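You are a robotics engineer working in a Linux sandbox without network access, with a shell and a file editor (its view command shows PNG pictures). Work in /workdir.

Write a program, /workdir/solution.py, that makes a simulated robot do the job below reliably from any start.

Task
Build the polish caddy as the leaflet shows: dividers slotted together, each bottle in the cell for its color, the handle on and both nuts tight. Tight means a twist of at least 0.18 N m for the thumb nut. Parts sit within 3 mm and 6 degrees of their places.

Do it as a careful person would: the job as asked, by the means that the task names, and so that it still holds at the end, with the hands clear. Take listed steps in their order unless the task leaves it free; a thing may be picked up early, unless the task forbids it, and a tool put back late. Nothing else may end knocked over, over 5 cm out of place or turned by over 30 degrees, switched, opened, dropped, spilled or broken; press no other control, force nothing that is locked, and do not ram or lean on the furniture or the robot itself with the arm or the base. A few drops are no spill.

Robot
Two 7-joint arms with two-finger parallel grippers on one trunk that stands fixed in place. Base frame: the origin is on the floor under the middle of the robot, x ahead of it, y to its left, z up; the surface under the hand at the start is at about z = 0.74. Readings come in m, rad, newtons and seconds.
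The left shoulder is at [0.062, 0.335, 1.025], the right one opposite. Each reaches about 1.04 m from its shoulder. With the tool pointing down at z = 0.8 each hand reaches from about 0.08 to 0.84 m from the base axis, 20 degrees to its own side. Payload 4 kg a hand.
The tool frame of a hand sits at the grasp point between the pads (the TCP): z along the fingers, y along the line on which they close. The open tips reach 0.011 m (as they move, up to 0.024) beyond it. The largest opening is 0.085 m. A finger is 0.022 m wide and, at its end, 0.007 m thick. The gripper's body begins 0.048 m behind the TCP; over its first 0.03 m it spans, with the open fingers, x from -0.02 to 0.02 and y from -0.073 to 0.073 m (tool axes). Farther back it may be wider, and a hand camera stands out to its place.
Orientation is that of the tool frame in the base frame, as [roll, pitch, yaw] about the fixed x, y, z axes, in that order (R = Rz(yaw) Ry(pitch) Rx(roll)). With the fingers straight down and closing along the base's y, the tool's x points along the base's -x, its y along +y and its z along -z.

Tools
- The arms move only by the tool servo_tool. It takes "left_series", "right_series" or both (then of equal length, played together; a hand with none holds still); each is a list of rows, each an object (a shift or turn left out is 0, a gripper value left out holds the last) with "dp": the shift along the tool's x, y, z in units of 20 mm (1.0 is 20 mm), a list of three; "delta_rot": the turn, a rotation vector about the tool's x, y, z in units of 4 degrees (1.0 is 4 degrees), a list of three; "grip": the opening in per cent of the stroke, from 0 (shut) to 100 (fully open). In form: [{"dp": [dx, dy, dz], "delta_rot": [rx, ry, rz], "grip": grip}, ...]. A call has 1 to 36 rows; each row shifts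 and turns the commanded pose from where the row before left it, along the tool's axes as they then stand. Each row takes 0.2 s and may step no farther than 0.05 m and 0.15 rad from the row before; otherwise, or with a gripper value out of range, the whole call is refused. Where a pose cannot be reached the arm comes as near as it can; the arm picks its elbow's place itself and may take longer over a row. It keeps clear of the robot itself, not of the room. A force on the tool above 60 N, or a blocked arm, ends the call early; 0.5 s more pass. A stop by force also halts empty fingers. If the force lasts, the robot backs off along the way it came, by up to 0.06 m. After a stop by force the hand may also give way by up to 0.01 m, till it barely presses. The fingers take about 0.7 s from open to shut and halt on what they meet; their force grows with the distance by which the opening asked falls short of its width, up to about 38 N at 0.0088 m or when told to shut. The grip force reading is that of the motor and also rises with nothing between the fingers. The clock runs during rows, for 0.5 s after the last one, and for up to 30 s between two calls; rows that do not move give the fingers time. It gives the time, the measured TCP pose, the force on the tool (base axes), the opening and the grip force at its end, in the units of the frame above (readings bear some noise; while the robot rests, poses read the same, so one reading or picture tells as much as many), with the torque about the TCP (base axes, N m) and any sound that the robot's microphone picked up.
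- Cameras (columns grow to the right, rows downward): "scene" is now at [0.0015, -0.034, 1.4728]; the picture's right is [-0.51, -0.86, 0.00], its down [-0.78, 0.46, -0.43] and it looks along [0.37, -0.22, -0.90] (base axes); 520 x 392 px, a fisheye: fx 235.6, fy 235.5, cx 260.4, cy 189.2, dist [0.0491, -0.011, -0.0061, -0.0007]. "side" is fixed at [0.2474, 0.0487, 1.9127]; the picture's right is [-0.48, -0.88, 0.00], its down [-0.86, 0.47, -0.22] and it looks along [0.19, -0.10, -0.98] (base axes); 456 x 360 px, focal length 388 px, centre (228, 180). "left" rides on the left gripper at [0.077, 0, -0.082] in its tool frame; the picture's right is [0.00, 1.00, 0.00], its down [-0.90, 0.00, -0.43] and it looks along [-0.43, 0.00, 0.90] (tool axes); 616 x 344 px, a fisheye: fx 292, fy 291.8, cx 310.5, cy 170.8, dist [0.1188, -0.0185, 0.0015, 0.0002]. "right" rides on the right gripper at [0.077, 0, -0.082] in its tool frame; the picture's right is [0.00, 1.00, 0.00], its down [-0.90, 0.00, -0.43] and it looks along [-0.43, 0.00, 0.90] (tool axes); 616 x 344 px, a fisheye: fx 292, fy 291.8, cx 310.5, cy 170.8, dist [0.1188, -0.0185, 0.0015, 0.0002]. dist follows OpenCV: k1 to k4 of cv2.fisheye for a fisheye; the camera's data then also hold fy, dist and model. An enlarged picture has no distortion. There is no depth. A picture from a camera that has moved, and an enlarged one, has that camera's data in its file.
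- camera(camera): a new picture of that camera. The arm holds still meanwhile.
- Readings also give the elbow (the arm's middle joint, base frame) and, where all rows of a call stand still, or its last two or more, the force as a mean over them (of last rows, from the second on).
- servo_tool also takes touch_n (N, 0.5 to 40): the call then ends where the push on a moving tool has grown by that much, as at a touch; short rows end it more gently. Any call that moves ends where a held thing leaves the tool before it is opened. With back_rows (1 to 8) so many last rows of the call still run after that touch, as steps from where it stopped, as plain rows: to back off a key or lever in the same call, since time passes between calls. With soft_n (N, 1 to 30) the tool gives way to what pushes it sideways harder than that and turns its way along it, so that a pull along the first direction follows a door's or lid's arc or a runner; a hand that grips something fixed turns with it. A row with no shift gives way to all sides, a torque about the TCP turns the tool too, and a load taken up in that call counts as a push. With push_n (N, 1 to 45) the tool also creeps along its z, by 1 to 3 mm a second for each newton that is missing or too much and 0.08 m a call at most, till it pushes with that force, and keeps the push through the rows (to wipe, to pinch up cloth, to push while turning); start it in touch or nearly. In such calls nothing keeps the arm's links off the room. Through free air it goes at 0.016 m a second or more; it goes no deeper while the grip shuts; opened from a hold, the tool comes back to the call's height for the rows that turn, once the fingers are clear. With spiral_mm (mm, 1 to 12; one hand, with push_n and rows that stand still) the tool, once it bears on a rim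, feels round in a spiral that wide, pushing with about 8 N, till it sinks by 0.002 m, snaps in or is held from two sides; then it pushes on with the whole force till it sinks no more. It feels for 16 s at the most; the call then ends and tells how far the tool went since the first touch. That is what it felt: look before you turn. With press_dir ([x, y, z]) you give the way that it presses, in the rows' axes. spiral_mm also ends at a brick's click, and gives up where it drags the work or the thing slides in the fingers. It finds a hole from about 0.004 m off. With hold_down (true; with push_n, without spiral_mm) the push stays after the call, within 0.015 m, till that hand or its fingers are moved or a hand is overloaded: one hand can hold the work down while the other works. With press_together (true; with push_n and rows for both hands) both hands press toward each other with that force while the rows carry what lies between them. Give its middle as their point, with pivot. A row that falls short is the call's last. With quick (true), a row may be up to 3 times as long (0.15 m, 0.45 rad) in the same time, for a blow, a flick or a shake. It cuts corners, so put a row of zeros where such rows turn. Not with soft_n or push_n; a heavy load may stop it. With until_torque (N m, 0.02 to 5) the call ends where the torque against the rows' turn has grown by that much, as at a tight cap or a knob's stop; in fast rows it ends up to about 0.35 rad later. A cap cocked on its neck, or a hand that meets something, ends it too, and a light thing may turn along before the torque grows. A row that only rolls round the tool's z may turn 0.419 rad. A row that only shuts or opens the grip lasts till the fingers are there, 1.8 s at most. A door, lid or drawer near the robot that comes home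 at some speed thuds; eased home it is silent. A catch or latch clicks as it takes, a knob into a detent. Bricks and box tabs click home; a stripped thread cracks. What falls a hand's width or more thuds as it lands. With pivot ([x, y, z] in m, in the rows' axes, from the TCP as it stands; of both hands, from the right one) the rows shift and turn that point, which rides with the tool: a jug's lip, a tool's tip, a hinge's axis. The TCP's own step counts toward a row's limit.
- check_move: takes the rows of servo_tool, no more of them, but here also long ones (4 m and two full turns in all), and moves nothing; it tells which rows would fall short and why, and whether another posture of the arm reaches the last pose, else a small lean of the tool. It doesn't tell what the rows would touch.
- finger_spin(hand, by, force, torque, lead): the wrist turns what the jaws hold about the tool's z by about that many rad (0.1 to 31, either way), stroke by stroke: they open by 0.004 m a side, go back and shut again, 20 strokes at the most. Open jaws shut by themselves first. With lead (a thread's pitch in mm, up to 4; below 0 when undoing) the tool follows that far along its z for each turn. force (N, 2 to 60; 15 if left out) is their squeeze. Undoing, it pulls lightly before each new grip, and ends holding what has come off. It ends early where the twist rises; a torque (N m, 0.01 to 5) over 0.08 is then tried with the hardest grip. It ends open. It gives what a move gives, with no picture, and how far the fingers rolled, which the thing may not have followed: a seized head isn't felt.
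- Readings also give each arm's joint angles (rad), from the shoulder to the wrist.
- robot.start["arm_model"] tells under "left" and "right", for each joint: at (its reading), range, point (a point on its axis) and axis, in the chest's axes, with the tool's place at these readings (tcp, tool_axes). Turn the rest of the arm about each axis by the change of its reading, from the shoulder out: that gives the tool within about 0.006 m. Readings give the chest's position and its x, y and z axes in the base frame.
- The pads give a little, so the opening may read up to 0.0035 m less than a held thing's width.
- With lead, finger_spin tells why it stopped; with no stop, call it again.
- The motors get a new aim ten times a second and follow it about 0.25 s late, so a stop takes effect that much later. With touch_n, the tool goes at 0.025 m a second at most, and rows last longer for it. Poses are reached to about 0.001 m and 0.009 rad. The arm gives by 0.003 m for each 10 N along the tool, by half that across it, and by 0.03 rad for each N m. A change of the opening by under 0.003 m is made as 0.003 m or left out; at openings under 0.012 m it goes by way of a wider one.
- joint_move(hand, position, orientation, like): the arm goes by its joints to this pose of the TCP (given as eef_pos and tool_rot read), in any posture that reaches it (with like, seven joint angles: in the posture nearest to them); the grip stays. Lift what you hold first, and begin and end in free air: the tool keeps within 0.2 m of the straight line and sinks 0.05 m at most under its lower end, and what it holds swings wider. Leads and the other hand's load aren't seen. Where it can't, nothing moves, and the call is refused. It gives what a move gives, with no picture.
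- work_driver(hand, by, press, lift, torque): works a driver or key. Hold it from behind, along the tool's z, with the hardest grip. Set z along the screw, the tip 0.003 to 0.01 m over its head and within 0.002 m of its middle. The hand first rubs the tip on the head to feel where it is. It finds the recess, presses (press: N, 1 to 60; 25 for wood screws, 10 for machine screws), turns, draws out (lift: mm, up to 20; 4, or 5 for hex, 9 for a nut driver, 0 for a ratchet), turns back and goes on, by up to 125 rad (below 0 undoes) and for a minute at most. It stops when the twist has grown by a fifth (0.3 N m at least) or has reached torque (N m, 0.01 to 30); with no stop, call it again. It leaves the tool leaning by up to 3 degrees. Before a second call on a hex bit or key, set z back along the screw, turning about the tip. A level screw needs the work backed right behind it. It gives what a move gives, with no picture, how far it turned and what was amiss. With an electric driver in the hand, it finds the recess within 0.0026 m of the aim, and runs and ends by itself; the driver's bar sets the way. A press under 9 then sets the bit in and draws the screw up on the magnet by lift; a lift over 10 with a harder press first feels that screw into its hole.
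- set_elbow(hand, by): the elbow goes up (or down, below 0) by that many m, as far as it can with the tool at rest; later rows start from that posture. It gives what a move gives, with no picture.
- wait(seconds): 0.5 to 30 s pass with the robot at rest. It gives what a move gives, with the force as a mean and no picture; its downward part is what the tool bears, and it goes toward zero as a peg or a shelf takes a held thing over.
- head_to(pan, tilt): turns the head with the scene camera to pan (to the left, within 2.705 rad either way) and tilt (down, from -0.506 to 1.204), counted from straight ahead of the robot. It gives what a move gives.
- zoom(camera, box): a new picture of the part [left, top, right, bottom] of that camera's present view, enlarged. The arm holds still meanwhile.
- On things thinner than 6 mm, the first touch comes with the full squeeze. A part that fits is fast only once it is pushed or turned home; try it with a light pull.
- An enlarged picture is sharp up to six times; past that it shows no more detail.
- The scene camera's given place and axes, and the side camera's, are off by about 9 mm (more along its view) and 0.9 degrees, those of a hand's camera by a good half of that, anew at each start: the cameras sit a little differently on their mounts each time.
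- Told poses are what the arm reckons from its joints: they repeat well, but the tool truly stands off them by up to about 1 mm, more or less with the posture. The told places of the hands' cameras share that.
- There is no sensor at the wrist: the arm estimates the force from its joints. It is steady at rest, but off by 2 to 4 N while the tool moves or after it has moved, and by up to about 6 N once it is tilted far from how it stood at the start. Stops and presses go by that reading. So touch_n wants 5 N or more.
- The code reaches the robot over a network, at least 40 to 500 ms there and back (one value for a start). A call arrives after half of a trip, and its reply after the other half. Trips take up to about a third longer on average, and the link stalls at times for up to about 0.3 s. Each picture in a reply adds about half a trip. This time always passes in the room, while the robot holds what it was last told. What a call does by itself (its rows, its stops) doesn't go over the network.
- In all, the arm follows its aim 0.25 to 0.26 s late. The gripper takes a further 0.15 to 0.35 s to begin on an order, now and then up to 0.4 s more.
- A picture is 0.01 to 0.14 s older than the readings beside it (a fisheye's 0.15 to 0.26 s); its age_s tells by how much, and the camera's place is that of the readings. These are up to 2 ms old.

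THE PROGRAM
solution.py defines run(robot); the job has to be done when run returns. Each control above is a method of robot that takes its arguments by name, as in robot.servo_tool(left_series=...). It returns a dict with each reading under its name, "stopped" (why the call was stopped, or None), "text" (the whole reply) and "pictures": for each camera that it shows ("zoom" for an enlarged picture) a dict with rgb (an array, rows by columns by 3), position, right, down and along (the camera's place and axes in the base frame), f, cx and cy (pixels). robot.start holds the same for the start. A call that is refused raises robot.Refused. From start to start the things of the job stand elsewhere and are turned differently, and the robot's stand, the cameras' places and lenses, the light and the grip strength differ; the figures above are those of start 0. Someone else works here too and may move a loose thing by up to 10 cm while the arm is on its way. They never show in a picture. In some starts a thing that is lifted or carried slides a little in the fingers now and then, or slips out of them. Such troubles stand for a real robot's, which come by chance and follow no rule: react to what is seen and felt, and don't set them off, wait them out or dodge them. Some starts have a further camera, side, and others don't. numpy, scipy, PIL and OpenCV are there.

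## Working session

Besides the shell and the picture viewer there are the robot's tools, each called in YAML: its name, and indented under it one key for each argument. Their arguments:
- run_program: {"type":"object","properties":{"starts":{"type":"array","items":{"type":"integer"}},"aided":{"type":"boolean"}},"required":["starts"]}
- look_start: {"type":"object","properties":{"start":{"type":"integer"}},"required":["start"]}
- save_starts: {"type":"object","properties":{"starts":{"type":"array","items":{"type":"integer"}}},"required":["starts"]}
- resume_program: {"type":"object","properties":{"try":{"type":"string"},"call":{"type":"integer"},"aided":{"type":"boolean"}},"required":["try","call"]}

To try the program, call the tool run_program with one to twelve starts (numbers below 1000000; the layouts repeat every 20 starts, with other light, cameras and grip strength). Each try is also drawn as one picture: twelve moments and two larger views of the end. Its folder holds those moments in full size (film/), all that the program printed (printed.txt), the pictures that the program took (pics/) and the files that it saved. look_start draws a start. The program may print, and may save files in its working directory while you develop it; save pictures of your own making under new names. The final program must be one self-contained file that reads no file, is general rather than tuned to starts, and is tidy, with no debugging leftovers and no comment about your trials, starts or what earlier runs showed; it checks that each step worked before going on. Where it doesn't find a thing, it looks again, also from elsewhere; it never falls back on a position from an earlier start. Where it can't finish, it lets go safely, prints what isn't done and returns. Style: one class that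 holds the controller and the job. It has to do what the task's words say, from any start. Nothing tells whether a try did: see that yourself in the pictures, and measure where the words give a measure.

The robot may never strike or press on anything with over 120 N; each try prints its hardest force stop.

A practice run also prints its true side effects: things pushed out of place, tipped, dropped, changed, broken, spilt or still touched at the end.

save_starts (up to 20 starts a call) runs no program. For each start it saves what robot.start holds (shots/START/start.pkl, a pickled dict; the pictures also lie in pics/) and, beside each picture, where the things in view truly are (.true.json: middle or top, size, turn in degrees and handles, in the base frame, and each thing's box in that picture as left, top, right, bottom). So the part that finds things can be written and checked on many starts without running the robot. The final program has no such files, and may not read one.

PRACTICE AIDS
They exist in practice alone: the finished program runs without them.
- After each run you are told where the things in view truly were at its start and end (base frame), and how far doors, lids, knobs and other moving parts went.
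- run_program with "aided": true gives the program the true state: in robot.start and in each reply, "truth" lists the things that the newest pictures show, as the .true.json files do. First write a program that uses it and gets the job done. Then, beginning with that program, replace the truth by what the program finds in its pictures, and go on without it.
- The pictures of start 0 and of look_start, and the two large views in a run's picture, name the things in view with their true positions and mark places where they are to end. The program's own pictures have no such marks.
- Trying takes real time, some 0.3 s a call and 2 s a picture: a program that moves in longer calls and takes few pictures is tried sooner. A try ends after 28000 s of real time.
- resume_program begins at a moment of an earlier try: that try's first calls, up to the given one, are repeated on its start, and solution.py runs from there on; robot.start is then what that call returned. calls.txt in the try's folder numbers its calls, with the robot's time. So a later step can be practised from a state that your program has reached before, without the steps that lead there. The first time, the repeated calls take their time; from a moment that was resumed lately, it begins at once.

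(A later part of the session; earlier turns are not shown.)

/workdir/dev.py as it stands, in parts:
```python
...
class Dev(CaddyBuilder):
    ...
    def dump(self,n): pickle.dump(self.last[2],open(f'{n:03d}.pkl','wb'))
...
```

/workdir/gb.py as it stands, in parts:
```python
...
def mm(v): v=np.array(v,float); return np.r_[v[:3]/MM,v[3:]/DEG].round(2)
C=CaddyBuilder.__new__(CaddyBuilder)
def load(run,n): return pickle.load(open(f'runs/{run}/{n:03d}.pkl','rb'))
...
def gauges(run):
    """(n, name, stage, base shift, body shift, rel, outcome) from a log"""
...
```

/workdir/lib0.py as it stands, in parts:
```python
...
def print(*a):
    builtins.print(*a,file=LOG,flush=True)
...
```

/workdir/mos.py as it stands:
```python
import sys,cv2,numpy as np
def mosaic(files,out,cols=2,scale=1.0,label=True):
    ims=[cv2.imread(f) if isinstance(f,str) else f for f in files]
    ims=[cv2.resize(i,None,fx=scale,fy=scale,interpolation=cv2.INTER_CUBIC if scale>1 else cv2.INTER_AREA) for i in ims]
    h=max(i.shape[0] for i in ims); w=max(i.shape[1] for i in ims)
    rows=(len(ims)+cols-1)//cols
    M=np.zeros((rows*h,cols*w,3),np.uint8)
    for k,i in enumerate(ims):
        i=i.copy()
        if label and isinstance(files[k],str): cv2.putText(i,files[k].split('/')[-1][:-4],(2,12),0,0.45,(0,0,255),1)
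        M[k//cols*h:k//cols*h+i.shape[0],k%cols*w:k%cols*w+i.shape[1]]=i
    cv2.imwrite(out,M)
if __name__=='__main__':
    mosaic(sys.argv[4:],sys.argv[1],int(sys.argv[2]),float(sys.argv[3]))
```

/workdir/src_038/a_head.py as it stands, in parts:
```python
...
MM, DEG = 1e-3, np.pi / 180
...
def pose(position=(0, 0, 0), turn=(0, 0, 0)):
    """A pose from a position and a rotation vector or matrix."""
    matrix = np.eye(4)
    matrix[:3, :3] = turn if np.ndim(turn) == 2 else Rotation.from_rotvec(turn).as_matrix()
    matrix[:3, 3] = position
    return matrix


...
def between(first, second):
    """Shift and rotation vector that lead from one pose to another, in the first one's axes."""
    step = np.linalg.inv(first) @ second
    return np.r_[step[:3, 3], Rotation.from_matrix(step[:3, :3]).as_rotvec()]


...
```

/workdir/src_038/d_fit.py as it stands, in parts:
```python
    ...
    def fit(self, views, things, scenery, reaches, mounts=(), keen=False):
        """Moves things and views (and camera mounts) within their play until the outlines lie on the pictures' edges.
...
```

```bash
cd /workdir && cat src/ee_fallen.py && cat src/c_move.py
```

```text
    # ---- Finding a part that has fallen ----

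    def news(self, view):
        """For each pixel, how clearly it has changed since work on the present part began."""
        before, slack = np.zeros_like(view.rgb), 1
        for earlier in self.before:
            if earlier.name == view.name:
                uv, slack = np.float32(self.pixels(earlier, self.underlay(view))[0]), max(round(view.f / earlier.f), 1)
                cv2.remap(earlier.rgb, uv, None, cv2.INTER_LINEAR, before, cv2.BORDER_TRANSPARENT)
        known = before.any(2) if before.any() else slice(None)
        now, before = (np.log(cv2.GaussianBlur(np.float32(rgb), (0, 0), slack) + 12) for rgb in (view.rgb, before))
        now -= np.median((now - before)[known])
        return np.clip(np.maximum(now - widen(before, slack), -widen(-before, slack) - now).max(2) / 0.06 - 0.3, 0, 1)

    @staticmethod
    def grain(view, depth):
        """For each pixel, the sharp edge there that no known thing explains, as a vector at twice its direction."""
        shade = cv2.GaussianBlur(np.log(np.float32(view.rgb).mean(2) + 12), (0, 0), view.blur)
        slope, millimetre = np.dstack(np.gradient(shade)) @ (1j, 1) * view.blur, view.f * MM / np.median(depth)
        sharp = np.clip((np.abs(slope) - cv2.GaussianBlur(np.abs(slope), (0, 0), 2.5 * view.blur)) / 0.004 - 0.5, 0, 1)
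        known = widen(np.uint8(np.abs(cv2.Laplacian(depth, -1)) * view.f > 0.3 * depth), int(millimetre) + 1)
        edges = np.exp(2j * np.angle(slope)) * sharp * (1 - 0.8 * known)
        return cv2.GaussianBlur(np.dstack([edges.real, edges.imag]), (0, 0), 1.5 * millimetre)

    def clues(self, view, part):
        """For each pixel: how much it speaks for the part being there, how far off known things are, its grain."""
        stuffs, shape = list(samples(part.pieces, 1)), view.rgb.shape[:2]
        likeness = np.minimum(np.max([self.likeness(view, stuff) for stuff in stuffs], axis=0) / 0.4, 1)
        likeness = np.maximum(likeness, self.likeness(view, "marble") * ("wood" in stuffs))  # in glare
        uv, solids = self.raster(view).reshape(-1, 2), self.solids(view, self.others(part) + view.arms)
        index, depth = self.nearest(view, uv, solids)
        ghost = self.nearest(view, uv, self.solids(view, [Record(pieces=part.pieces, pose=part.former)]))[1] < depth
        alike = np.array([solid.part.stuff in stuffs + ["paper"] for solid in solids] + [False])[index]
        ghost, alike = (widen(np.uint8(mask).reshape(shape), int(view.f / 300) + 1) for mask in (ghost, alike))
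        news = self.news(view)  # it says nothing where the part was, and little in front of the part's own colours
        vote = likeness * np.where(alike, 0.25 + np.where(ghost, 0.1, 0.45 * news), np.maximum(news, ghost)) - 0.35
        depth = np.float32(depth).reshape(shape)
        return np.float32(np.dstack([cv2.GaussianBlur(vote, (0, 0), 1.5), depth, self.grain(view, depth)]))

    def hunches(self, views, part, low, high, rim=()):
        """Poses between two corners in which a part would explain the pictures, best first; and their rating."""
        def read(view, image, spots):
            """Picture positions, votes and grain of these points; the latter two are zero where they are hidden."""
            uv, depth = self.pixels(view, spots)
            vote, limit, real, imaginary = np.moveaxis(self.sample(image, uv), 2, 0)
            seen = (depth < limit + 4 * MM) & ((uv > 0) & (uv < len(image))).all(2)
            return uv @ (1, 1j), vote * seen, (real + 1j * imaginary) * seen

        def rate(frames, rim=()):
            """The votes within the outline and the grain along a rim, less a toll for sinking in or floating."""
            spots = place(frames, points)
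            sunk = self.sample(heights, (spots[..., 1::-1] - (MAP_Y[0], MAP_X[0])) / MM) + TABLE - spots[..., 2]
            rating = -np.clip(sunk / (3 * MM) - 0.3, 0, 1).mean(1) - np.clip(-sunk.max(1) / 0.04, 0, 1)
            for view, image in clues:
                sight = np.einsum("ni,nij->nj", view.pose[:3, 3] - spots.mean(1), frames[:, :3, :3])
                facing = np.maximum(sight @ normals.T, 0) / np.linalg.norm(sight, axis=1, keepdims=True)
                rating += 4 * (read(view, image, spots)[1] * facing).mean(1) / len(clues)
                if len(rim):
                    uv, _, grain = read(view, image, place(frames, rim))
                    rating -= 4 * (grain * np.exp(-2j * np.angle(np.roll(uv, 1, 1) - uv))).real.mean(1) / len(clues)
            return rating

        def seeds():
            """Poses that touch likely spots; most lie about level and turned about as the part was."""
            angles = chance.standard_cauchy((count, 3)) * (8, 4, 20) * DEG + (0, 0, bearing(part.former[:3, 0]))
            angles[:, 0] += chance.integers(4, size=count) * np.pi / 2
            turns = Rotation.from_euler("xyz", angles)
            return poses(chance.choice(likely, count) - turns.apply(chance.choice(points, count)), turns)

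        def nudges(step):
            turns = Rotation.from_rotvec(chance.normal(0, step / size, (count, 3)))
            return poses(middle - turns.apply(middle) + chance.normal(0, step / 2, (count, 3)), turns)

        clues, (points, normals) = [(view, self.clues(view, part)) for view in views], skin(part.pieces, 160)
        heights = cv2.erode(relief(self.others(part), MAP_X, MAP_Y), np.ones((3, 3)))
        chance, count, middle = self.chance, 400, points.mean(0)
        scatter = chance.uniform(low, high, (500, 500, 3))
        odds = np.float64(sum(read(view, image, scatter)[1] for view, image in clues)).clip(0).ravel() ** 4 + 1e-12
        likely = chance.choice(scatter.reshape(-1, 3), 10 * count, p=odds / odds.sum())
        frames, best, size = seeds(), -np.inf, np.linalg.norm(points - middle, axis=1).max()
        for step in [None] * 50 + list(np.geomspace(12 * MM, MM, 200)):
            trials = frames @ nudges(step) if step else seeds()
            ratings = rate(trials, rim)
            frames, best = np.where((ratings > best)[:, None, None], trials, frames), np.maximum(ratings, best)
        return frames[np.argsort(-best)], rate

    def poise(self, views, part, frame, reach):
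        """The part, fitted freely to the pictures from this pose on."""
        middle = pose(corners(part.pieces).mean(0))
        body = Record(pieces=moved(part.pieces, np.linalg.inv(middle)), pose=frame @ middle, play=play(15, 20))
        views = [Record(**{**vars(view), "play": np.minimum(view.play, play(1, 0.1))}) for view in views]
        self.fit(views, [body], self.others(part), np.geomspace(reach, 1.2 * MM, 5), keen=True)
        return Record(pose=body.pose @ np.linalg.inv(middle), match=body.match * min(body.seen / 80, 1))

    def notches(self, view, part, frame):
        """How plainly a picture shows the slots of a divider that lies so; below zero where it fails to."""
        marks = np.array([[(x + side, 0, z) for x, z in part.slots] for side in (-6, -2, 0, 2, 6)]) * MM
        uv, depth = self.pixels(view, place(frame, marks))
        limit = self.nearest(view, uv.reshape(-1, 2), self.solids(view, self.others(part) + view.arms))[1]
        clear = ((depth < limit.reshape(5, -1) + 4 * MM) & ((uv > 0) & (uv < len(view.rgb))).all(2)).all(0)
        left, *slot, right = np.log(self.sample(view.rgb, uv).mean(2) + 12)
        plain = np.clip((np.abs(slot - (left + right) / 2).max(0) - np.abs(left - right)) / 0.2, 0, 1)
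        facing = abs((view.pose - frame)[:3, 3] @ frame[:3, 1]) / depth.mean()
        return np.mean((plain - 0.5) * clear) * min(2 * facing, 1)

    def inspect(self, part, guess):
        """The best fit of a part to close pictures round a guessed pose, with its merit."""
        def trial(frame):
            body = self.poise(views, part, frame, 7 * MM)
            slots = np.mean([self.notches(view, part, body.pose) for view in views]) if part.slots else 0
            return Record(**vars(body), merit=body.match * (1 + slots) + rate(body.pose[None])[0])

        hull, chance = corners(part.pieces), self.chance
        middle, size = place(guess, hull.mean(0)), np.ptp(hull, axis=0).max() / 2 + 0.01
        views = [self.look(name, middle, size + 0.03) for name in self.mounts]
        frames, rate = self.hunches(views, part, middle - size, middle + size, part.rim)
        flip = about(hull.mean(0), (np.pi, 0, 0))
        starts = [guess] + distinct(frames, hull, 5 * MM)[:16]
        bodies = [trial(frame @ turn) for frame in starts for turn in (pose(), flip)]
        for count in np.repeat((10, 4, 2, 1), 20):  # hops from ever fewer of the best fits
            bodies = sorted(bodies, key=lambda body: -body.merit)[:count]
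            k, (shift, turn) = chance.integers(len(bodies)), np.split(chance.normal(0, play((10, 4, 8), (20, 3, 3))), 2)
            hop = pose(shift) @ about(hull.mean(0), turn) @ (flip if chance.random() < 0.25 else pose())
            bodies[k] = max(bodies[k], trial(bodies[k].pose @ hop), key=lambda body: body.merit)
        return max(bodies, key=lambda body: body.merit)

    def rummage(self, views, part):
        """Searches for a part that may lie anywhere and anyhow; tells whether it is found."""
        hull, best = corners(part.pieces), Record(merit=0)
        frames, _ = self.hunches(views, part, (GRID_X[0], GRID_Y[0], TABLE), (GRID_X[-1], GRID_Y[-1], TABLE + 0.1))
        for guess in distinct(frames, hull.mean(0, keepdims=True), 0.04)[:3] + [part.former]:
            if best.merit < 1.25:
                best = max(best, self.inspect(part, guess), key=lambda body: body.merit)
        if best.merit < part.proof or best.match < 0.5:
            if part.kind != "divider" or self.balked:
                return False
            best.pose = part.former  # back in its slot and edge-on it would hardly show: the fingers will tell
        level = pose(turn=(0, 0, bearing(best.pose[2, :2]) * (len(part.symmetries) > 2)))  # a round part's y
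        part.slack = SNUG
        self.note(part, bedded(best.pose @ level, hull))
        for carrier in (self.base, self.rack, self.strip):
            if relief([carrier], *place(part.pose, hull.mean(0))[:2, None]).any():
                self.attach(part, carrier, np.linalg.inv(carrier.pose) @ part.pose)
        return True


class CaddyBuilder:
    def __init__(self, robot):
        self.robot, self.state = robot, robot.start
        self.base = make_thing("base", base_pieces(), spins(30, np.pi))
        self.rack = make_thing("rack", rack_pieces(), spins(30, np.pi, -np.pi))
        self.strip = make_thing("handle's stand", strip_pieces(), spins(45, np.pi))
        self.leaflet = make_thing("leaflet", leaflet_pieces(), spins(24, 120 * DEG, -150 * DEG))
        self.parts = make_parts(self.rack, self.strip)
        self.things, self.held, self.before, self.balked, self.bounds, self.settled = {}, {}, [], [], None, True
        self.lenses, self.chance = dict(robot.start["pictures"]), np.random.default_rng(0)
        self.mounts = {hand: np.linalg.inv(self.tool(hand)) @ camera_pose(self.lenses[hand]) for hand in HANDS}
        self.mounts["scene"] = pose()
        self.shoulders, self.senses = {}, {}
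        for hand in HANDS:
            arm = robot.start["arm_model"][hand]
            self.shoulders[hand] = np.add(arm["point"][1], robot.start["chest position"])
            self.senses[hand] = -np.sign(np.dot(arm["axis"][6], arm["tool_axes"][2]))

    # ---- Moving the arms ----

    def call(self, control, **arguments):
        reply = getattr(self.robot, control)(**arguments)
        self.settled = control in ("wait", "zoom", "camera")
        if "left_eef_pos" in reply:
            self.state = reply
            for hand, grip in list(self.held.items()):
                grip.part.pose = self.tool(hand) @ grip.hold
                if reply[hand + "_width"] < grip.grasp.width / 2:
                    self.forget(self.held.pop(hand).part)
        return reply

    def tool(self, hand):
        turn = Rotation.from_euler("xyz", self.state[hand + "_tool_rot"])
        return pose(self.state[hand + "_eef_pos"], turn.as_matrix())

    def outward(self, hand, tool):
        """From the shoulder to the wrist."""
        return place(tool, (0, 0, -WRIST)) - self.shoulders[hand]

    def twist(self, hand, tool):
        """Roughly the angle of the last joint at this pose."""
        return wrap(attitude(tool)[0] - bearing(self.outward(hand, tool)))

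    def reaches(self, hand, tool):
        """Tells whether the arm gets to a pose with its elbow up and its wrist not bent too far."""
        span = self.outward(hand, tool)
        length = np.linalg.norm(span)
        if not 0.26 < length < UPPER_ARM + FOREARM - 0.018:
            return False
        dip = np.arccos((length ** 2 + FOREARM ** 2 - UPPER_ARM ** 2) / (2 * length * FOREARM))
        slope = np.arcsin(span[2] / length) - dip
        forearm = np.r_[np.cos(slope) * span[:2] / np.hypot(*span[:2]), np.sin(slope)]
        return forearm @ tool[:3, 2] > np.cos(108 * DEG)

    def within_reach(self, hand, tool):
        """This pose, drawn toward the shoulder as far as needed."""
        for _ in range(50):
            if self.reaches(hand, tool):
                break
            span = self.outward(hand, tool) * (1, 1, 0)
            tool = pose(span * (-0.01 if np.linalg.norm(span) > 0.3 else 0.01) / np.linalg.norm(span)) @ tool
        return tool

    def follow(self, hand, goals, stride=0.045, origin=None, **options):
        """Leads the tool straight from pose to pose; tells whether nothing stopped it.

        The way counts from where the tool is, or from the pose last asked of it: then a tool that
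        is held fast builds up no strain.
        """
        marks = [self.tool(hand) if origin is None else origin]
        for goal in goals:
            start, step = marks[-1], between(marks[-1], goal)
            count = int(max(np.linalg.norm(step[:3]) / stride, np.linalg.norm(step[3:]) / 0.145)) + 1
            marks += [start @ pose(*np.split(step * k / count, 2)) for k in range(1, count + 1)]
        steps = [between(a, b) for a, b in zip(marks, marks[1:])]
        rows = [{"dp": (step[:3] / 0.02).tolist(), "delta_rot": (step[3:] / (4 * DEG)).tolist()} for step in steps]
        for first in range(0, len(rows), 36):
            if self.call("servo_tool", **{hand + "_series": rows[first:first + 36]}, **options)["stopped"]:
                return False
        return True

    def move(self, hand, goal, stride=0.03, **options):
        return self.follow(hand, [goal], stride, **options)

    def swing(self, hand, goal):
        """Poses from here to the goal: the wrist goes round the shoulder, and the last joint stays in its range."""
        def polar(tool):
            span = self.outward(hand, tool)
            return np.r_[np.hypot(*span[:2]), bearing(span), span[2], self.twist(hand, tool), attitude(tool)[1]]

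        start, end = polar(self.tool(hand)), polar(goal)
        joint = self.senses[hand] * self.state[hand + "_joint angles"][6]
        start[3] = joint + wrap(start[3] - joint)
        change = end - start
        way = np.linalg.norm(change[:3] * (1, max(start[0], end[0]), 1))
        count = int(max(way / 0.04, (abs(change[1] + change[3]) + np.linalg.norm(change[4:])) / 0.135)) + 2
        return [stance(self.shoulders[hand] + (radius * np.cos(side), radius * np.sin(side), z), side + twist, lean)
                @ pose((0, 0, WRIST)) for radius, side, z, twist, *lean in np.linspace(start, end, count)]

    def grip(self, hand, width):
        """Drives the fingers to an opening and gives the one that they reach."""
        rows = [{"grip": float(np.clip(width / STROKE * 100, 0, 100))}]
        return self.call("servo_tool", **{hand + "_series": rows})[hand + "_width"]

    def vantage(self, hand, point, side, tilt, distance):
        """The tool pose in which the hand's camera looks at a point from a bearing, tilted off the vertical."""
        toward = np.array([np.cos(side) * np.sin(tilt), np.sin(side) * np.sin(tilt), np.cos(tilt)])
        squint = np.arccos(self.mounts[hand][2, 2])
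        tool = stance((0, 0, 0), side, (tilt - squint) * np.array([-np.sin(side), np.cos(side), 0]))
        return self.within_reach(hand, pose(point + distance * toward - place(tool, self.mounts[hand][:3, 3])) @ tool)

    def rest_pose(self, hand):
        """Beside the work, with the camera on the middle of the table."""
        middle = np.array([0.5, -0.05, TABLE])
        away = np.array([0.38, 0.6 if hand == "left" else -0.62, 1.15]) - middle
        distance = np.linalg.norm(away)
        return self.vantage(hand, middle, bearing(away), np.arccos(away[2] / distance), distance)

    def terrain(self, without, margins):
        """Height maps in mm of everything but one thing, grown by each of these margins."""
        heights = relief([thing for thing in self.things.values() if thing is not without], MAP_X, MAP_Y) / MM
        return [widen(np.uint8(np.minimum(heights + (heights > 0) * margin / 2, 255)), margin) for margin in margins]

    @staticmethod
    def headroom(heights, points):
        """How far each of these points stays above a height map."""
        cells = np.clip((points[:, :2] - (MAP_X[0], MAP_Y[0])) / MM, 0, np.subtract(heights.shape, 1)).astype(int)
        return points[:, 2] - TABLE - heights[cells[:, 0], cells[:, 1]] * MM

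    def skyline(self, without=None):
        """A height map to stay above under way: over any bottle, and over the handle while its place is unknown."""
        return np.maximum(self.terrain(without, [25])[0], 80 if "handle" in self.things else 150)

    def travel(self, hand, goal):
        """Straight up, over everything in the way and straight down to the goal; tells whether the hand got there."""
        grip = self.held.get(hand)
        points = hand_cloud(round(self.state[hand + "_width"], 3))
        if grip:
            points = np.vstack([points, place(grip.hold, cloud(grip.part.pieces, 4 * MM))])
        heights, path = self.skyline(grip and grip.part), self.swing(hand, goal)
        level = max(tool[2, 3] - self.headroom(heights, place(tool, points)).min() for tool in path) + 8 * MM
        path = [self.within_reach(hand, lifted(tool, max(level - tool[2, 3], 0))) for tool in path]
        there = ((level < self.tool(hand)[2, 3] or self.move(hand, path[0])) and self.follow(hand, path[1:])
                 and (level < goal[2, 3] or self.move(hand, goal)) and self.is_at(hand, goal))
        if not there and grip is self.held.get(hand):
            self.balked.append(goal)
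        return there

    def is_at(self, hand, goal):
        return (np.abs(between(self.tool(hand), goal)) < play(12, 4)).all()

    def rest(self, hand):
        """Takes a hand out of the way, with its elbow up and, if empty, its fingers out of its camera's sight."""
        goal = self.rest_pose(hand)
        for _ in range(2):
            if not self.is_at(hand, goal):
                self.travel(hand, goal)
        if abs(self.state[hand + "_joint angles"][2]) > 40 * DEG and self.tool(hand)[2, 3] > goal[2, 3] - 0.05:
            side = bearing(self.outward(hand, goal)) * (1 if hand == "right" else -1)
            with suppress(self.robot.Refused):
                self.call("joint_move", hand=hand, position=goal[:3, 3].tolist(),
                          orientation=Rotation.from_matrix(goal[:3, :3]).as_euler("xyz").tolist(),
                          like=[side, 0.4, 0, 1.3, 0, 1.3, self.senses[hand] * self.twist(hand, goal)])
        if hand not in self.held and self.state[hand + "_width"] < STROKE - 5 * MM:
            self.grip(hand, STROKE)

    # ---- Taking pictures ----

    def camera(self, name):
        return (camera_pose(self.lenses[name]) if name == "scene" else self.tool(name)) @ self.mounts[name]

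    def look(self, name, points, margin):
        """An enlarged picture of these points and of this much around them."""
        if not self.settled:
            self.call("wait", seconds=0.5)
        lens = self.lenses[name]
        local = place(np.linalg.inv(self.camera(name)), np.reshape(points, (-1, 3)))
        aside = np.maximum(np.linalg.norm(local[:, :2], axis=1, keepdims=True), 1e-9)
        angle = np.minimum(np.arctan2(aside, local[:, 2:]), 1.3)
        angle *= 1 + (lens.get("dist", 0) * angle ** np.array([2, 4, 6, 8])).sum(1, keepdims=True)
        uv = (lens["cx"], lens["cy"]) + lens["f"] * angle * local[:, :2] / aside
        border = lens["f"] * margin / np.linalg.norm(local, axis=1, keepdims=True)
        size = np.array(lens["rgb"].shape[1::-1])
        low, high = np.clip([(uv - border).min(0), (uv + border).max(0)], 0, size)
        span = int(np.clip((high - low).max(), size[0] / 7, size[1]))
        corner = np.clip(np.round((low + high - span) / 2), 0, size - span).astype(int)
        picture = self.call("zoom", camera=name, box=[*corner.tolist(), *(corner + span).tolist()])["pictures"]["zoom"]
        arms = [Record(pose=self.tool(hand), pieces=gripper_pieces(self.state[hand + "_width"])) for hand in HANDS]
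        return Record(name=name, rgb=picture["rgb"], f=picture["f"], centre=np.array([picture["cx"], picture["cy"]]),
                      blur=max(1.0, picture["f"] / lens["f"] / 6), pose=self.camera(name), play=play((3, 3, 7), 0.3),
                      arms=arms, weight=1, mount=None, tints=None)
```

```bash
cd /workdir && cat > ms.py <<'EOF'
# multi-start gauge study
from gb import *
import copy as cp
runs=sorted(r[5:] for r in glob.glob('runs/03[489]_start*'))
G=[]
for r in runs:
    try: G+=[g for g in gauges(r) if g.stage==1]
    except Exception as e: print(r,e)
print(len(G))
for k in('long','short','bottle','handle','nut'):
    m=np.array([g.pm for g in G if g.kind==k]); ok=np.array([g.res==True for g in G if g.kind==k])
    print(k,len(m),'pct',np.percentile(m,[1,5,10,25,50]).round(2),'n<.6',(m<.6).sum(),'ok among them',ok[m<.6].sum())
pickle.dump([g for g in G if g.pm<0.62],open('/tmp/poor.pkl','wb'))
for g in G:
    if g.pm<0.62: print(g.run,g.n,g.name,g.pm,g.res,g.body)
EOF
OMP_NUM_THREADS=1 python3 ms.py | head -120
```

```text
476
long 33 pct [0.9  0.91 0.91 0.91 0.93] n<.6 0 ok among them 0
short 181 pct [0.37 0.44 0.56 0.67 0.74] n<.6 29 ok among them 0
bottle 209 pct [0.49 0.55 0.61 0.65 0.71] n<.6 16 ok among them 16
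handle 21 pct [0.79 0.8  0.82 0.85 0.89] n<.6 0 ok among them 0
nut 32 pct [0.37 0.43 0.47 0.56 0.6 ] n<.6 16 ok among them 10
034_start52 101 nut 1 0.61 True [ 0.14  0.07 -0.05 -0.   -0.05 -0.  ]
034_start53 49 short divider 1 0.59 False [ 0.12 -0.3  -1.06 -0.09 -0.11 -0.03]
034_start53 52 short divider 1 0.57 False [-0.18 -0.03 -0.58 -0.14  1.56  0.02]
034_start53 55 short divider 1 0.59 False [-0.24  0.04 -0.69  0.02  1.69 -0.03]
034_start53 58 short divider 1 0.57 False [-0.38  0.03 -0.25 -0.03  1.64 -0.01]
034_start53 64 short divider 1 0.57 False [-0.06 -0.03  0.22 -0.13  0.15  0.03]
034_start53 67 short divider 1 0.55 False [-0.09 -0.05 -0.07 -0.09  0.19  0.02]
034_start53 71 short divider 1 0.57 False [-0.32 -0.06 -0.57 -0.11  1.69  0.02]
034_start53 74 short divider 1 0.54 False [ 0.14 -0.05 -0.23 -0.    0.28 -0.02]
034_start53 77 short divider 1 0.58 False [-0.41 -0.02 -0.56 -0.1   2.   -0.01]
034_start53 80 short divider 1 0.56 False [ 0.14 -0.05 -0.12 -0.11 -0.32  0.02]
034_start53 83 short divider 1 0.56 False [ 0.   -0.03 -0.05 -0.14  0.08  0.04]
034_start53 86 short divider 1 0.57 False [ 0.04  0.01 -0.34 -0.07  0.41 -0.01]
034_start53 89 short divider 1 0.57 False [-0.46  0.01 -0.41  0.03  2.48 -0.01]
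034_start54 177 nut 1 0.6 True [-0.43 -0.31 -0.19  0.03 -0.06 -0.01]
034_start55 106 nut 1 0.58 True [ 0.53 -0.1   0.01  0.01  0.03  0.01]
034_start59 156 nut 1 0.56 True [ 0.16  0.08 -0.01 -0.01 -0.02  0.01]
034_start60 123 nut 1 0.42 True [-0.54 -0.06 -0.    0.01 -0.02 -0.  ]
038_start62 40 short divider 3 0.5 False [-0.59 -0.08  0.18 -0.06  0.98  0.12]
038_start62 43 short divider 3 0.41 False [ 1.34 -0.08  0.98 -0.11  0.96  0.06]
038_start62 46 short divider 3 0.47 False [ 1.15 -0.06 -0.06  0.2   0.    0.01]
038_start62 49 short divider 3 0.45 False [ 0.68 -0.05  0.24  0.22  0.4  -0.  ]
038_start62 52 short divider 3 0.44 False [ 1.48 -0.05  0.35  0.24  0.42  0.  ]
038_start62 55 short divider 3 0.44 False [ 0.31  0.02  0.67  0.13  0.62 -0.07]
038_start62 58 short divider 3 0.47 False [ 1.18 -0.    0.47 -0.05  0.78 -0.  ]
038_start62 132 red bottle 0.56 True [-0.    0.06 -0.47  0.31  0.45 -0.  ]
038_start62 181 nut 1 0.59 True [-0.06 -0.01 -0.02 -0.01 -0.01 -0.01]
038_start63 18 short divider 2 0.61 True [-0.52  1.06 -0.13 -0.14  0.56  0.17]
038_start63 82 red bottle 0.6 True [ 0.14 -0.22 -0.55 -0.71  0.65  0.02]
038_start65 97 white bottle 0.61 True [-0.08  0.31  0.11  0.26  0.62  0.  ]
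038_start65 109 red bottle 0.49 True [ 0.04 -0.07 -0.28 -0.45  0.03 -0.  ]
038_start65 115 orange bottle 0.51 True [-0.94  0.03 -0.25 -0.15  0.97  0.  ]
038_start65 121 yellow bottle 0.54 True [-0.93 -0.02 -0.38 -0.33  0.31 -0.  ]
038_start65 127 green bottle 0.57 True [ 0.3   0.13 -0.45 -0.42  0.37  0.01]
038_start65 179 nut 1 0.51 False [-0.09 -0.08 -0.19  0.   -0.02 -0.01]
038_start65 181 nut 1 0.57 False [ 0.06 -0.06 -0.07  0.02 -0.01 -0.01]
038_start65 185 nut 1 0.59 True [-0.11 -0.04 -0.06  0.01 -0.04 -0.01]
038_start67 88 black bottle 0.58 True [ 0.23 -0.03 -1.28  0.53  0.62 -0.  ]
038_start67 178 nut 1 0.35 False [-1.07  0.02 -0.01  0.   -0.01 -0.  ]
038_start67 180 nut 1 0.43 False [ 1.15  0.18 -0.05 -0.01 -0.03 -0.  ]
038_start67 182 nut 1 0.47 True [ 0.12 -0.04  0.   -0.   -0.03  0.  ]
038_start68 66 white bottle 0.45 True [ 1.33  0.03 -2.49  0.36 -0.54 -0.  ]
038_start69 76 red bottle 0.54 True [-0.18 -0.4  -0.37 -0.96  0.55 -0.  ]
038_start69 132 nut 1 0.57 True [-0.7  -0.28 -0.1   0.02 -0.03 -0.  ]
038_start70 80 black bottle 0.61 True [ 0.58 -0.15 -1.    0.42  0.45 -0.  ]
038_start70 96 red bottle 0.38 True [ 0.59 -0.13 -1.89 -0.39  2.49 -0.01]
038_start70 114 green bottle 0.6 True [ 0.73  0.08 -1.1   0.15  0.8   0.  ]
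038_start70 120 teal bottle 0.6 True [-0.6  -0.05 -0.94 -0.25  0.68  0.  ]
038_start71 155 nut 1 0.61 True [-0.51  0.02 -0.38 -0.03  0.01  0.01]
039_start62 90 red bottle 0.55 True [-0.35 -0.01 -0.35 -0.09  0.15 -0.01]
039_start62 150 nut 1 0.59 True [ 0.52  0.06  0.13  0.   -0.01 -0.01]
039_start63 28 short divider 2 0.6 True [-1.08  0.97 -0.85  0.02 -0.58  0.13]
039_start64 148 teal bottle 0.57 True [ 0.3   0.17 -0.86  0.34  1.2   0.  ]
039_start65 85 red bottle 0.51 True [ 0.16  0.02 -0.86 -0.49  0.09 -0.  ]
039_start65 91 orange bottle 0.53 True [ 0.15  0.14 -0.47  0.15  0.98  0.  ]
039_start65 97 yellow bottle 0.61 True [ 0.18  0.13 -0.99  0.24  0.34  0.  ]
039_start66 151 nut 1 0.55 False [ 1.29  0.29 -0.14 -0.   -0.   -0.01]
039_start66 153 nut 1 0.5 False [ 1.03  0.35  0.22 -0.02 -0.01 -0.  ]
039_start66 155 nut 1 0.55 True [ 0.47  0.1  -0.09  0.01 -0.   -0.01]
039_start67 64 blue bottle 0.61 True [ 0.35  0.06 -0.96 -0.67  0.73 -0.  ]
039_start67 76 black bottle 0.58 True [ 0.86  0.08 -1.27  0.32  0.62 -0.  ]
039_start67 146 nut 1 0.59 True [ 0.1   0.23  0.   -0.01 -0.01  0.  ]
039_start69 76 red bottle 0.51 True [ 0.55 -0.32 -0.67 -0.48  0.34  0.  ]
039_start70 16 short divider 1 0.36 False [ 1.41  0.75 -1.19  0.07 -0.15  0.26]
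039_start70 18 short divider 1 0.36 False [-0.08  0.06 -0.1  -0.08 -0.02 -0.04]
039_start70 21 short divider 1 0.37 False [-0.76 -0.05 -0.08 -0.13 -0.53 -0.04]
039_start70 24 short divider 1 0.44 False [-0.73  0.01 -0.37 -0.07 -0.55 -0.03]
039_start70 27 short divider 1 0.44 False [ 0.39 -0.05  0.14 -0.06  0.07 -0.01]
039_start70 30 short divider 1 0.48 False [-0.45  0.03 -0.04 -0.07 -0.18 -0.06]
039_start70 80 short divider 3 0.5 False [ 1.56  0.09 -0.99  0.41  0.06  0.04]
039_start70 83 short divider 3 0.44 False [ 0.41 -0.04 -0.44  0.14  0.15 -0.02]
039_start70 86 short divider 3 0.43 False [ 2.3  -0.04  0.51  0.19  1.4  -0.01]
039_start70 162 red bottle 0.54 True [-0.13  0.15  0.45  0.08  0.34  0.  ]
039_start71 79 red bottle 0.6 True [ 0.86  0.03 -1.07 -0.35  0.04  0.  ]
```

```bash
cd /workdir && cat > ms2.py <<'EOF'
from gb import *
G=pickle.load(open('/tmp/poor.pkl','rb'))
sel=[g for g in G if g.kind=='short'][::2]+[g for g in G if g.kind=='bottle'][::4]+[g for g in G if g.kind=='nut' and not g.res]
for g in sel:
    try: views,(base,body),scen,reaches=load(g.run,g.n)
    except Exception as e: print(g.run,g.n,'no dump'); continue
    out=[]; t=time.time()
    for dx in (0,-10,10,-20,20):
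        vs=[copy(v) for v in views]; a,b=copy(base),copy(body); b.pose=body.pose@pose((dx*MM,0,0))
        C.fit(vs,[a,b],scen,reaches)
        e=mm(between(body.pose,b.pose)); out.append(f'{b.match:.2f}/{b.seen:.0f}[{e[0]:.1f},{e[2]:.1f},{e[4]:.1f}]')
    print(g.run,g.n,g.name,g.res,*out,f'{time.time()-t:.1f}s',flush=True)
EOF
OMP_NUM_THREADS=1 python3 ms2.py
```

```text
034_start53 49 short divider 1 False 0.59/203[0.1,-1.1,-0.1] 0.49/204[-0.7,0.1,-0.2] 0.39/206[3.9,2.1,-0.1] 0.17/184[-20.0,-0.4,0.8] 0.17/229[18.7,1.6,-3.0] 1.9s
034_start53 55 short divider 1 False 0.59/199[-0.2,-0.7,1.7] 0.62/200[-0.3,-0.2,0.6] 0.41/206[3.7,2.6,1.7] 0.38/191[-22.9,-1.2,1.2] 0.19/224[17.6,1.4,-3.0] 1.9s
034_start53 64 short divider 1 False 0.57/207[-0.1,0.2,0.1] 0.41/207[-3.8,-2.7,0.2] 0.39/212[4.7,3.9,0.2] 0.15/195[-21.3,-0.9,0.4] 0.17/227[17.6,1.2,-2.9] 1.9s
034_start53 71 short divider 1 False 0.57/205[-0.3,-0.6,1.7] 0.58/203[-0.4,-0.6,1.7] 0.37/212[4.6,2.9,1.6] 0.14/203[-19.2,-0.9,2.0] 0.17/228[17.6,1.2,-2.8] 1.9s
034_start53 77 short divider 1 False 0.58/205[-0.4,-0.6,2.0] 0.57/201[-0.4,-0.0,0.9] 0.37/207[3.6,2.3,2.0] 0.12/189[-20.7,-0.5,1.6] 0.18/219[17.9,1.1,-2.9] 1.9s
034_start53 83 short divider 1 False 0.56/212[0.0,-0.1,0.1] 0.39/213[-4.1,-3.0,0.1] 0.55/212[0.1,-0.1,0.0] 0.12/197[-21.1,-0.6,1.1] 0.18/227[19.0,1.3,-3.0] 1.9s
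034_start53 89 short divider 1 False 0.57/205[-0.5,-0.4,2.5] 0.58/204[-0.5,-0.4,2.5] 0.38/206[3.9,2.6,2.5] 0.12/189[-20.7,-0.4,1.6] 0.16/218[18.1,0.9,-2.5] 1.9s
038_start62 43 short divider 3 False 0.41/240[1.3,1.0,1.0] 0.34/228[-9.8,1.5,1.1] 0.78/263[12.5,-0.3,-0.3] 0.27/212[-19.9,-1.4,-2.3] 0.79/263[12.6,-0.3,-0.3] 2.1s
038_start62 49 short divider 3 False 0.45/227[0.7,0.2,0.4] 0.34/205[-10.0,0.9,0.4] 0.82/247[11.7,-0.3,0.6] 0.22/180[-19.7,0.3,-0.8] 0.50/262[19.6,-0.7,0.7] 2.0s
038_start62 55 short divider 3 False 0.44/233[0.3,0.7,0.6] 0.29/184[-10.1,0.9,-0.2] 0.78/247[9.6,-0.1,0.7] 0.26/185[-18.1,1.0,-0.9] 0.44/265[19.6,-0.9,1.0] 2.0s
038_start63 18 short divider 2 True 0.61/156[-0.5,-0.1,0.6] 0.34/168[-8.8,-1.5,-0.8] 0.32/189[6.9,-0.3,0.6] 0.31/137[-20.1,-1.9,-0.8] 0.33/213[20.0,-0.2,1.7] 1.9s
039_start70 16 short divider 1 False 0.36/175[1.4,-1.2,-0.1] 0.75/129[-14.6,-1.2,-0.1] 0.30/197[8.2,-1.2,-0.2] 0.63/131[-17.6,-1.2,-0.1] 0.21/235[20.1,-1.2,-0.3] 1.8s
039_start70 21 short divider 1 False 0.37/171[-0.8,-0.1,-0.5] 0.70/151[-13.1,-0.6,-0.5] 0.30/196[8.8,0.3,-0.5] 0.58/138[-18.8,-0.8,-0.4] 0.20/228[19.9,0.8,-0.6] 1.8s
039_start70 27 short divider 1 False 0.44/191[0.4,0.1,0.1] 0.69/162[-7.8,-0.3,0.0] 0.37/221[7.8,0.6,0.1] 0.55/133[-19.3,-1.1,0.1] 0.29/259[19.7,1.4,0.1] 1.8s
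039_start70 80 short divider 3 False 0.50/210[1.6,-1.0,0.1] 0.42/195[-10.1,-1.0,-0.0] 0.73/210[14.1,-0.9,0.2] 0.41/181[-20.6,-1.0,-0.2] 0.74/209[14.2,-0.9,0.2] 2.1s
039_start70 86 short divider 3 False 0.43/211[2.3,0.5,1.4] 0.33/184[-10.6,-1.5,-1.9] 0.79/211[11.4,-1.4,0.1] 0.36/169[-20.0,-1.0,-2.0] 0.57/218[16.9,-1.9,0.1] 2.1s
038_start62 132 red bottle True 0.56/201[-0.0,-0.5,0.5] 0.06/197[-9.1,-0.4,0.9] 0.10/214[8.6,1.2,-0.9] 0.05/217[-17.4,1.2,2.5] 0.06/236[20.7,-1.5,-0.8] 2.0s
038_start65 115 orange bottle True 0.51/206[-0.9,-0.2,1.0] 0.10/178[-9.0,1.3,1.2] 0.08/209[9.8,2.3,-3.8] 0.03/204[-19.1,-1.2,0.7] 0.07/233[20.1,-0.7,-2.2] 2.2s
038_start68 66 white bottle True 0.45/174[1.3,-2.5,-0.5] 0.45/179[-1.6,-2.2,2.3] 0.10/181[7.9,0.8,-2.5] 0.07/176[-19.2,-3.0,2.5] 0.07/207[20.2,-0.1,-0.7] 2.1s
038_start70 114 green bottle True 0.60/205[0.7,-1.1,0.8] 0.56/207[-0.5,-1.1,2.1] 0.60/205[0.9,-1.1,0.7] 0.03/212[-18.3,0.9,0.9] 0.01/231[19.4,0.7,-0.8] 2.1s
039_start65 85 red bottle True 0.51/200[0.2,-0.9,0.1] 0.06/174[-10.0,-0.9,0.7] 0.13/211[9.9,2.2,-1.7] 0.06/201[-16.4,0.1,2.8] 0.04/235[18.7,-0.5,-0.9] 2.1s
039_start67 76 black bottle True 0.58/208[0.9,-1.3,0.6] 0.13/200[-6.9,0.1,1.3] 0.20/211[6.4,2.1,-3.0] 0.13/205[-17.4,-0.4,0.3] 0.04/254[18.6,-1.4,-1.2] 2.2s
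038_start65 179 nut 1 False 0.51/81[-0.1,-0.2,-0.0] 0.07/83[-8.8,0.0,-0.0] 0.03/66[10.1,0.0,0.0] 0.06/124[-20.3,-0.0,-0.0] 0.16/72[18.7,-0.0,-0.0] 1.9s
038_start65 181 nut 1 False 0.57/78[0.1,-0.1,-0.0] 0.05/84[-8.4,0.0,-0.0] 0.06/63[10.5,-0.0,-0.0] 0.06/124[-20.0,-0.0,-0.0] 0.20/72[18.9,-0.1,-0.0] 2.0s
038_start67 178 nut 1 False 0.35/63[-1.1,-0.0,-0.0] 0.20/64[-9.3,0.0,0.0] 0.14/50[10.3,-0.0,-0.0] 0.07/95[-19.4,0.0,-0.0] 0.15/63[17.0,-0.0,-0.0] 1.9s
038_start67 180 nut 1 False 0.43/65[1.1,-0.1,-0.0] 0.13/66[-7.7,0.1,0.1] 0.12/51[9.2,-0.0,-0.0] 0.06/99[-18.8,0.0,0.0] 0.14/59[17.4,-0.0,-0.0] 1.9s
039_start66 151 nut 1 False 0.55/79[1.3,-0.1,-0.0] 0.08/90[-9.4,-0.0,-0.0] 0.25/77[7.8,0.1,-0.0] 0.04/113[-19.6,0.0,-0.0] 0.15/76[20.0,-0.0,-0.0] 2.1s
039_start66 153 nut 1 False 0.50/81[1.0,0.2,-0.0] 0.19/89[-9.3,-0.2,0.0] 0.06/77[7.6,-0.0,-0.0] 0.03/107[-17.9,0.0,-0.0] 0.16/79[20.0,0.0,-0.0] 2.1s
```

```bash
cd /workdir && grep -nE "gauge|insert|PLAN|INJECT|ASIDE|sits|DONE|GAVEUP" runs/034_start53/log.txt | head -40 | cut -c1-200; python3 mos.py /tmp/m.jpg 1 1.0 runs/034_start53/049_*.jpg runs/034_start53/051_*.jpg
```

```text
25:PLAN #50 t72 long divider at (596.9,290.8,8.0,-104.0) left g4/9 w3 lean 0 effort 3.0 
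29:INJECT long divider table (592.1,291.3,102.7,75.8)
35:PLAN #83 t120 long divider at (622.8,276.1,1.5,79.1) NONE
43:PLAN #108 t203 long divider at (641.1,311.9,1.5,-100.6) left gimpro11/9 w38 lean 0 effort 46.2 handover (379.5,14.6,260.7,180.0) tilt 45 7s
53:PLAN #138 t284 long divider at (639.0,312.3,1.5,80.2) left gimpro11/9 w38 lean 0 effort 47.6 handover (383.4,-31.9,269.7,37.1) tilt 46 21s
66:PLAN #175 t402 long divider at (411.5,-461.4,371.8,-101.7) right g5/9 w3 lean 30 effort 1.6 
67:  [23] #181 gauge ok base 0.92/1188 [-1.14  0.59 -0.08  0.02] body 0.92/231 [-0.2  -0.17  0.55  0.07 -6.54 -0.2 ] rel [-2.8  -0.01 67.8  -0.07  6.31  0.28]
71:  [24] #188 gauge ok base 0.90/1189 [ 0.08 -0.16 -0.08 -0.03] body 0.91/314 [-0.09 -0.   -0.14 -0.1   0.13 -0.04] rel [-0.8   0.13 33.03 -0.18 -0.22 -0.14]
82:  [25] #202 gauge ok base 0.90/1174 [ 0.    0.21 -0.08 -0.08] body 0.86/294 [-0.04 -0.09  0.17  0.14  0.02  0.05] rel [ 0.22 -0.43 20.04 -0.03 -0.26 -0.02]
86:  #204 insert True height -0.1
87:  [26] #210 gauge ok base 0.91/1292 [ 0.18 -0.36 -0.06  0.07] body 0.66/434 [-0.23 -0.42 -0.09  0.48 -0.21  0.01] rel [-0.42 -0.06 -0.03  0.48 -0.24 -0.07]
88:  sits True
89:DONE long divider
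91:PLAN #219 t448 short divider 1 at (534.4,248.0,8.0,-104.0) left g4/18 w3 lean 0 effort 5.0 
95:INJECT short divider 1 here (529.3,249.4,93.6,76.0)
101:PLAN #252 t481 short divider 1 at (530.2,250.4,20.0,-107.8) NONE
109:PLAN #277 t552 short divider 1 at (510.4,192.0,7.9,-105.2) left gimpro13/18 w38 lean 0 effort 49.2 handover (440.8,14.0,260.7,0.8) tilt 38 9s
119:PLAN #307 t638 short divider 1 at (489.5,190.8,44.9,77.7) left gimpro6/18 w3 lean 20 effort 62.1 handover (441.4,14.9,279.3,-60.0) tilt 95 2s
128:PLAN #345 t742 short divider 1 at (405.7,-489.3,339.9,-102.0) right g8/18 w3 lean 30 effort 19.1 
129:  [49] #351 gauge ok base 0.88/860 [-0.92  1.25 -0.02  0.07] body 0.59/203 [ 0.12 -0.3  -1.06 -0.09 -0.11 -0.03] rel [ 0.49  0.85 64.5  -0.14  0.17 -0.3 ]
133:  [50] #358 gauge ok base 0.76/843 [ 0.03 -0.09 -0.02 -0.01] body 0.58/184 [-0.17 -0.07  0.16 -0.06  0.01  0.09] rel [ 0.45 -0.4  32.73  0.19 -0.18 -0.12]
144:  [51] #372 gauge ok base 0.77/846 [ 0.17  0.26 -0.03  0.01] body 0.63/160 [ 0.39  0.02  0.17 -0.04 -1.68 -0.04] rel [-0.15 -0.01 20.06  0.21  1.61  0.18]
147:  #373 insert False height 18.9
148:  [52] #378 gauge ok base 0.83/873 [-0.07 -0.14 -0.02  0.02] body 0.57/200 [-0.18 -0.03 -0.58 -0.14  1.56  0.02] rel [ 0.71 -0.53 63.5  -0.15 -0.58 -0.29]
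152:  [53] #385 gauge ok base 0.76/851 [-0.01  0.06 -0.04  0.05] body 0.69/186 [-0.16 -0.05  0.15  0.15  0.09  0.07] rel [-1.33 -0.19 32.07  0.18  0.31  0.08]
163:  [54] #399 gauge ok base 0.78/838 [-0.25 -0.1   0.01 -0.02] body 0.59/155 [ 0.48  0.01  0.31 -0.08 -1.76 -0.02] rel [-0.53  0.43 19.42  0.03  1.62  0.05]
166:  #400 insert False height 19.2
167:  [55] #405 gauge ok base 0.83/880 [ 0.34  0.22 -0.02 -0.07] body 0.59/199 [-0.24  0.04 -0.69  0.02  1.69 -0.03] rel [ 0.34  0.46 63.9  -0.16 -0.47  0.11]
171:  [56] #412 gauge ok base 0.77/838 [-0.18 -0.23 -0.02  0.1 ] body 0.62/187 [-0.14 -0.04  0.36  0.12 -0.04  0.08] rel [ 0.16  0.35 32.44  0.38 -0.03 -0.33]
176:  [57] #420 gauge ok base 0.77/835 [-0.05  0.18 -0.02 -0.03] body 0.59/160 [ 0.21 -0.    0.05 -0.05  0.5  -0.03] rel [ 1.11  0.06 22.33  0.03 -0.82  0.13]
177:  #420 insert False height 22.3
178:  [58] #425 gauge ok base 0.85/871 [ 0.07 -0.46 -0.04 -0.  ] body 0.57/202 [-0.38  0.03 -0.25 -0.03  1.64 -0.01] rel [ 1.59 -0.49 63.2  -0.06 -2.12 -0.33]
182:  [59] #432 gauge ok base 0.79/847 [ 0.02  0.23 -0.03  0.02] body 0.59/188 [-0.16  0.    0.05  0.17  0.    0.04] rel [-0.03 -0.26 33.08  0.25 -0.11  0.07]
193:  [60] #446 gauge ok base 0.76/864 [ 0.06  0.33 -0.05  0.04] body 0.58/162 [ 0.64  0.04 -0.02 -0.   -1.84 -0.04] rel [-0.19 -0.09 19.6  -0.18  1.84  0.05]
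196:  #447 insert False height 19.0
197:  [61] #452 gauge ok base 0.90/904 [ 0.16 -0.19 -0.03 -0.05] body 0.64/203 [-0.41 -0.02 -0.13 -0.16  1.5  -0.03] rel [ 0.02 -0.42 63.02 -0.31  0.34  0.02]
201:  [62] #459 gauge ok base 0.79/845 [-0.29  0.18 -0.04  0.01] body 0.67/191 [-0.22 -0.02 -0.08  0.17  0.49  0.06] rel [-0.62  0.65 33.17  0.32 -0.26  0.02]
212:  [63] #473 gauge ok base 0.77/858 [ 0.1  -0.14 -0.02 -0.01] body 0.62/164 [ 0.15  0.03 -0.17  0.06 -0.16 -0.04] rel [-0.5   0.27 19.75 -0.19  0.01  0.06]
215:  #474 insert False height 19.7
216:  [64] #479 gauge ok base 0.90/903 [-0.1  -0.28 -0.02 -0.1 ] body 0.57/207 [-0.06 -0.03  0.22 -0.13  0.15  0.03] rel [-0.12  0.58 64.09 -0.27 -0.14 -0.  ]
```

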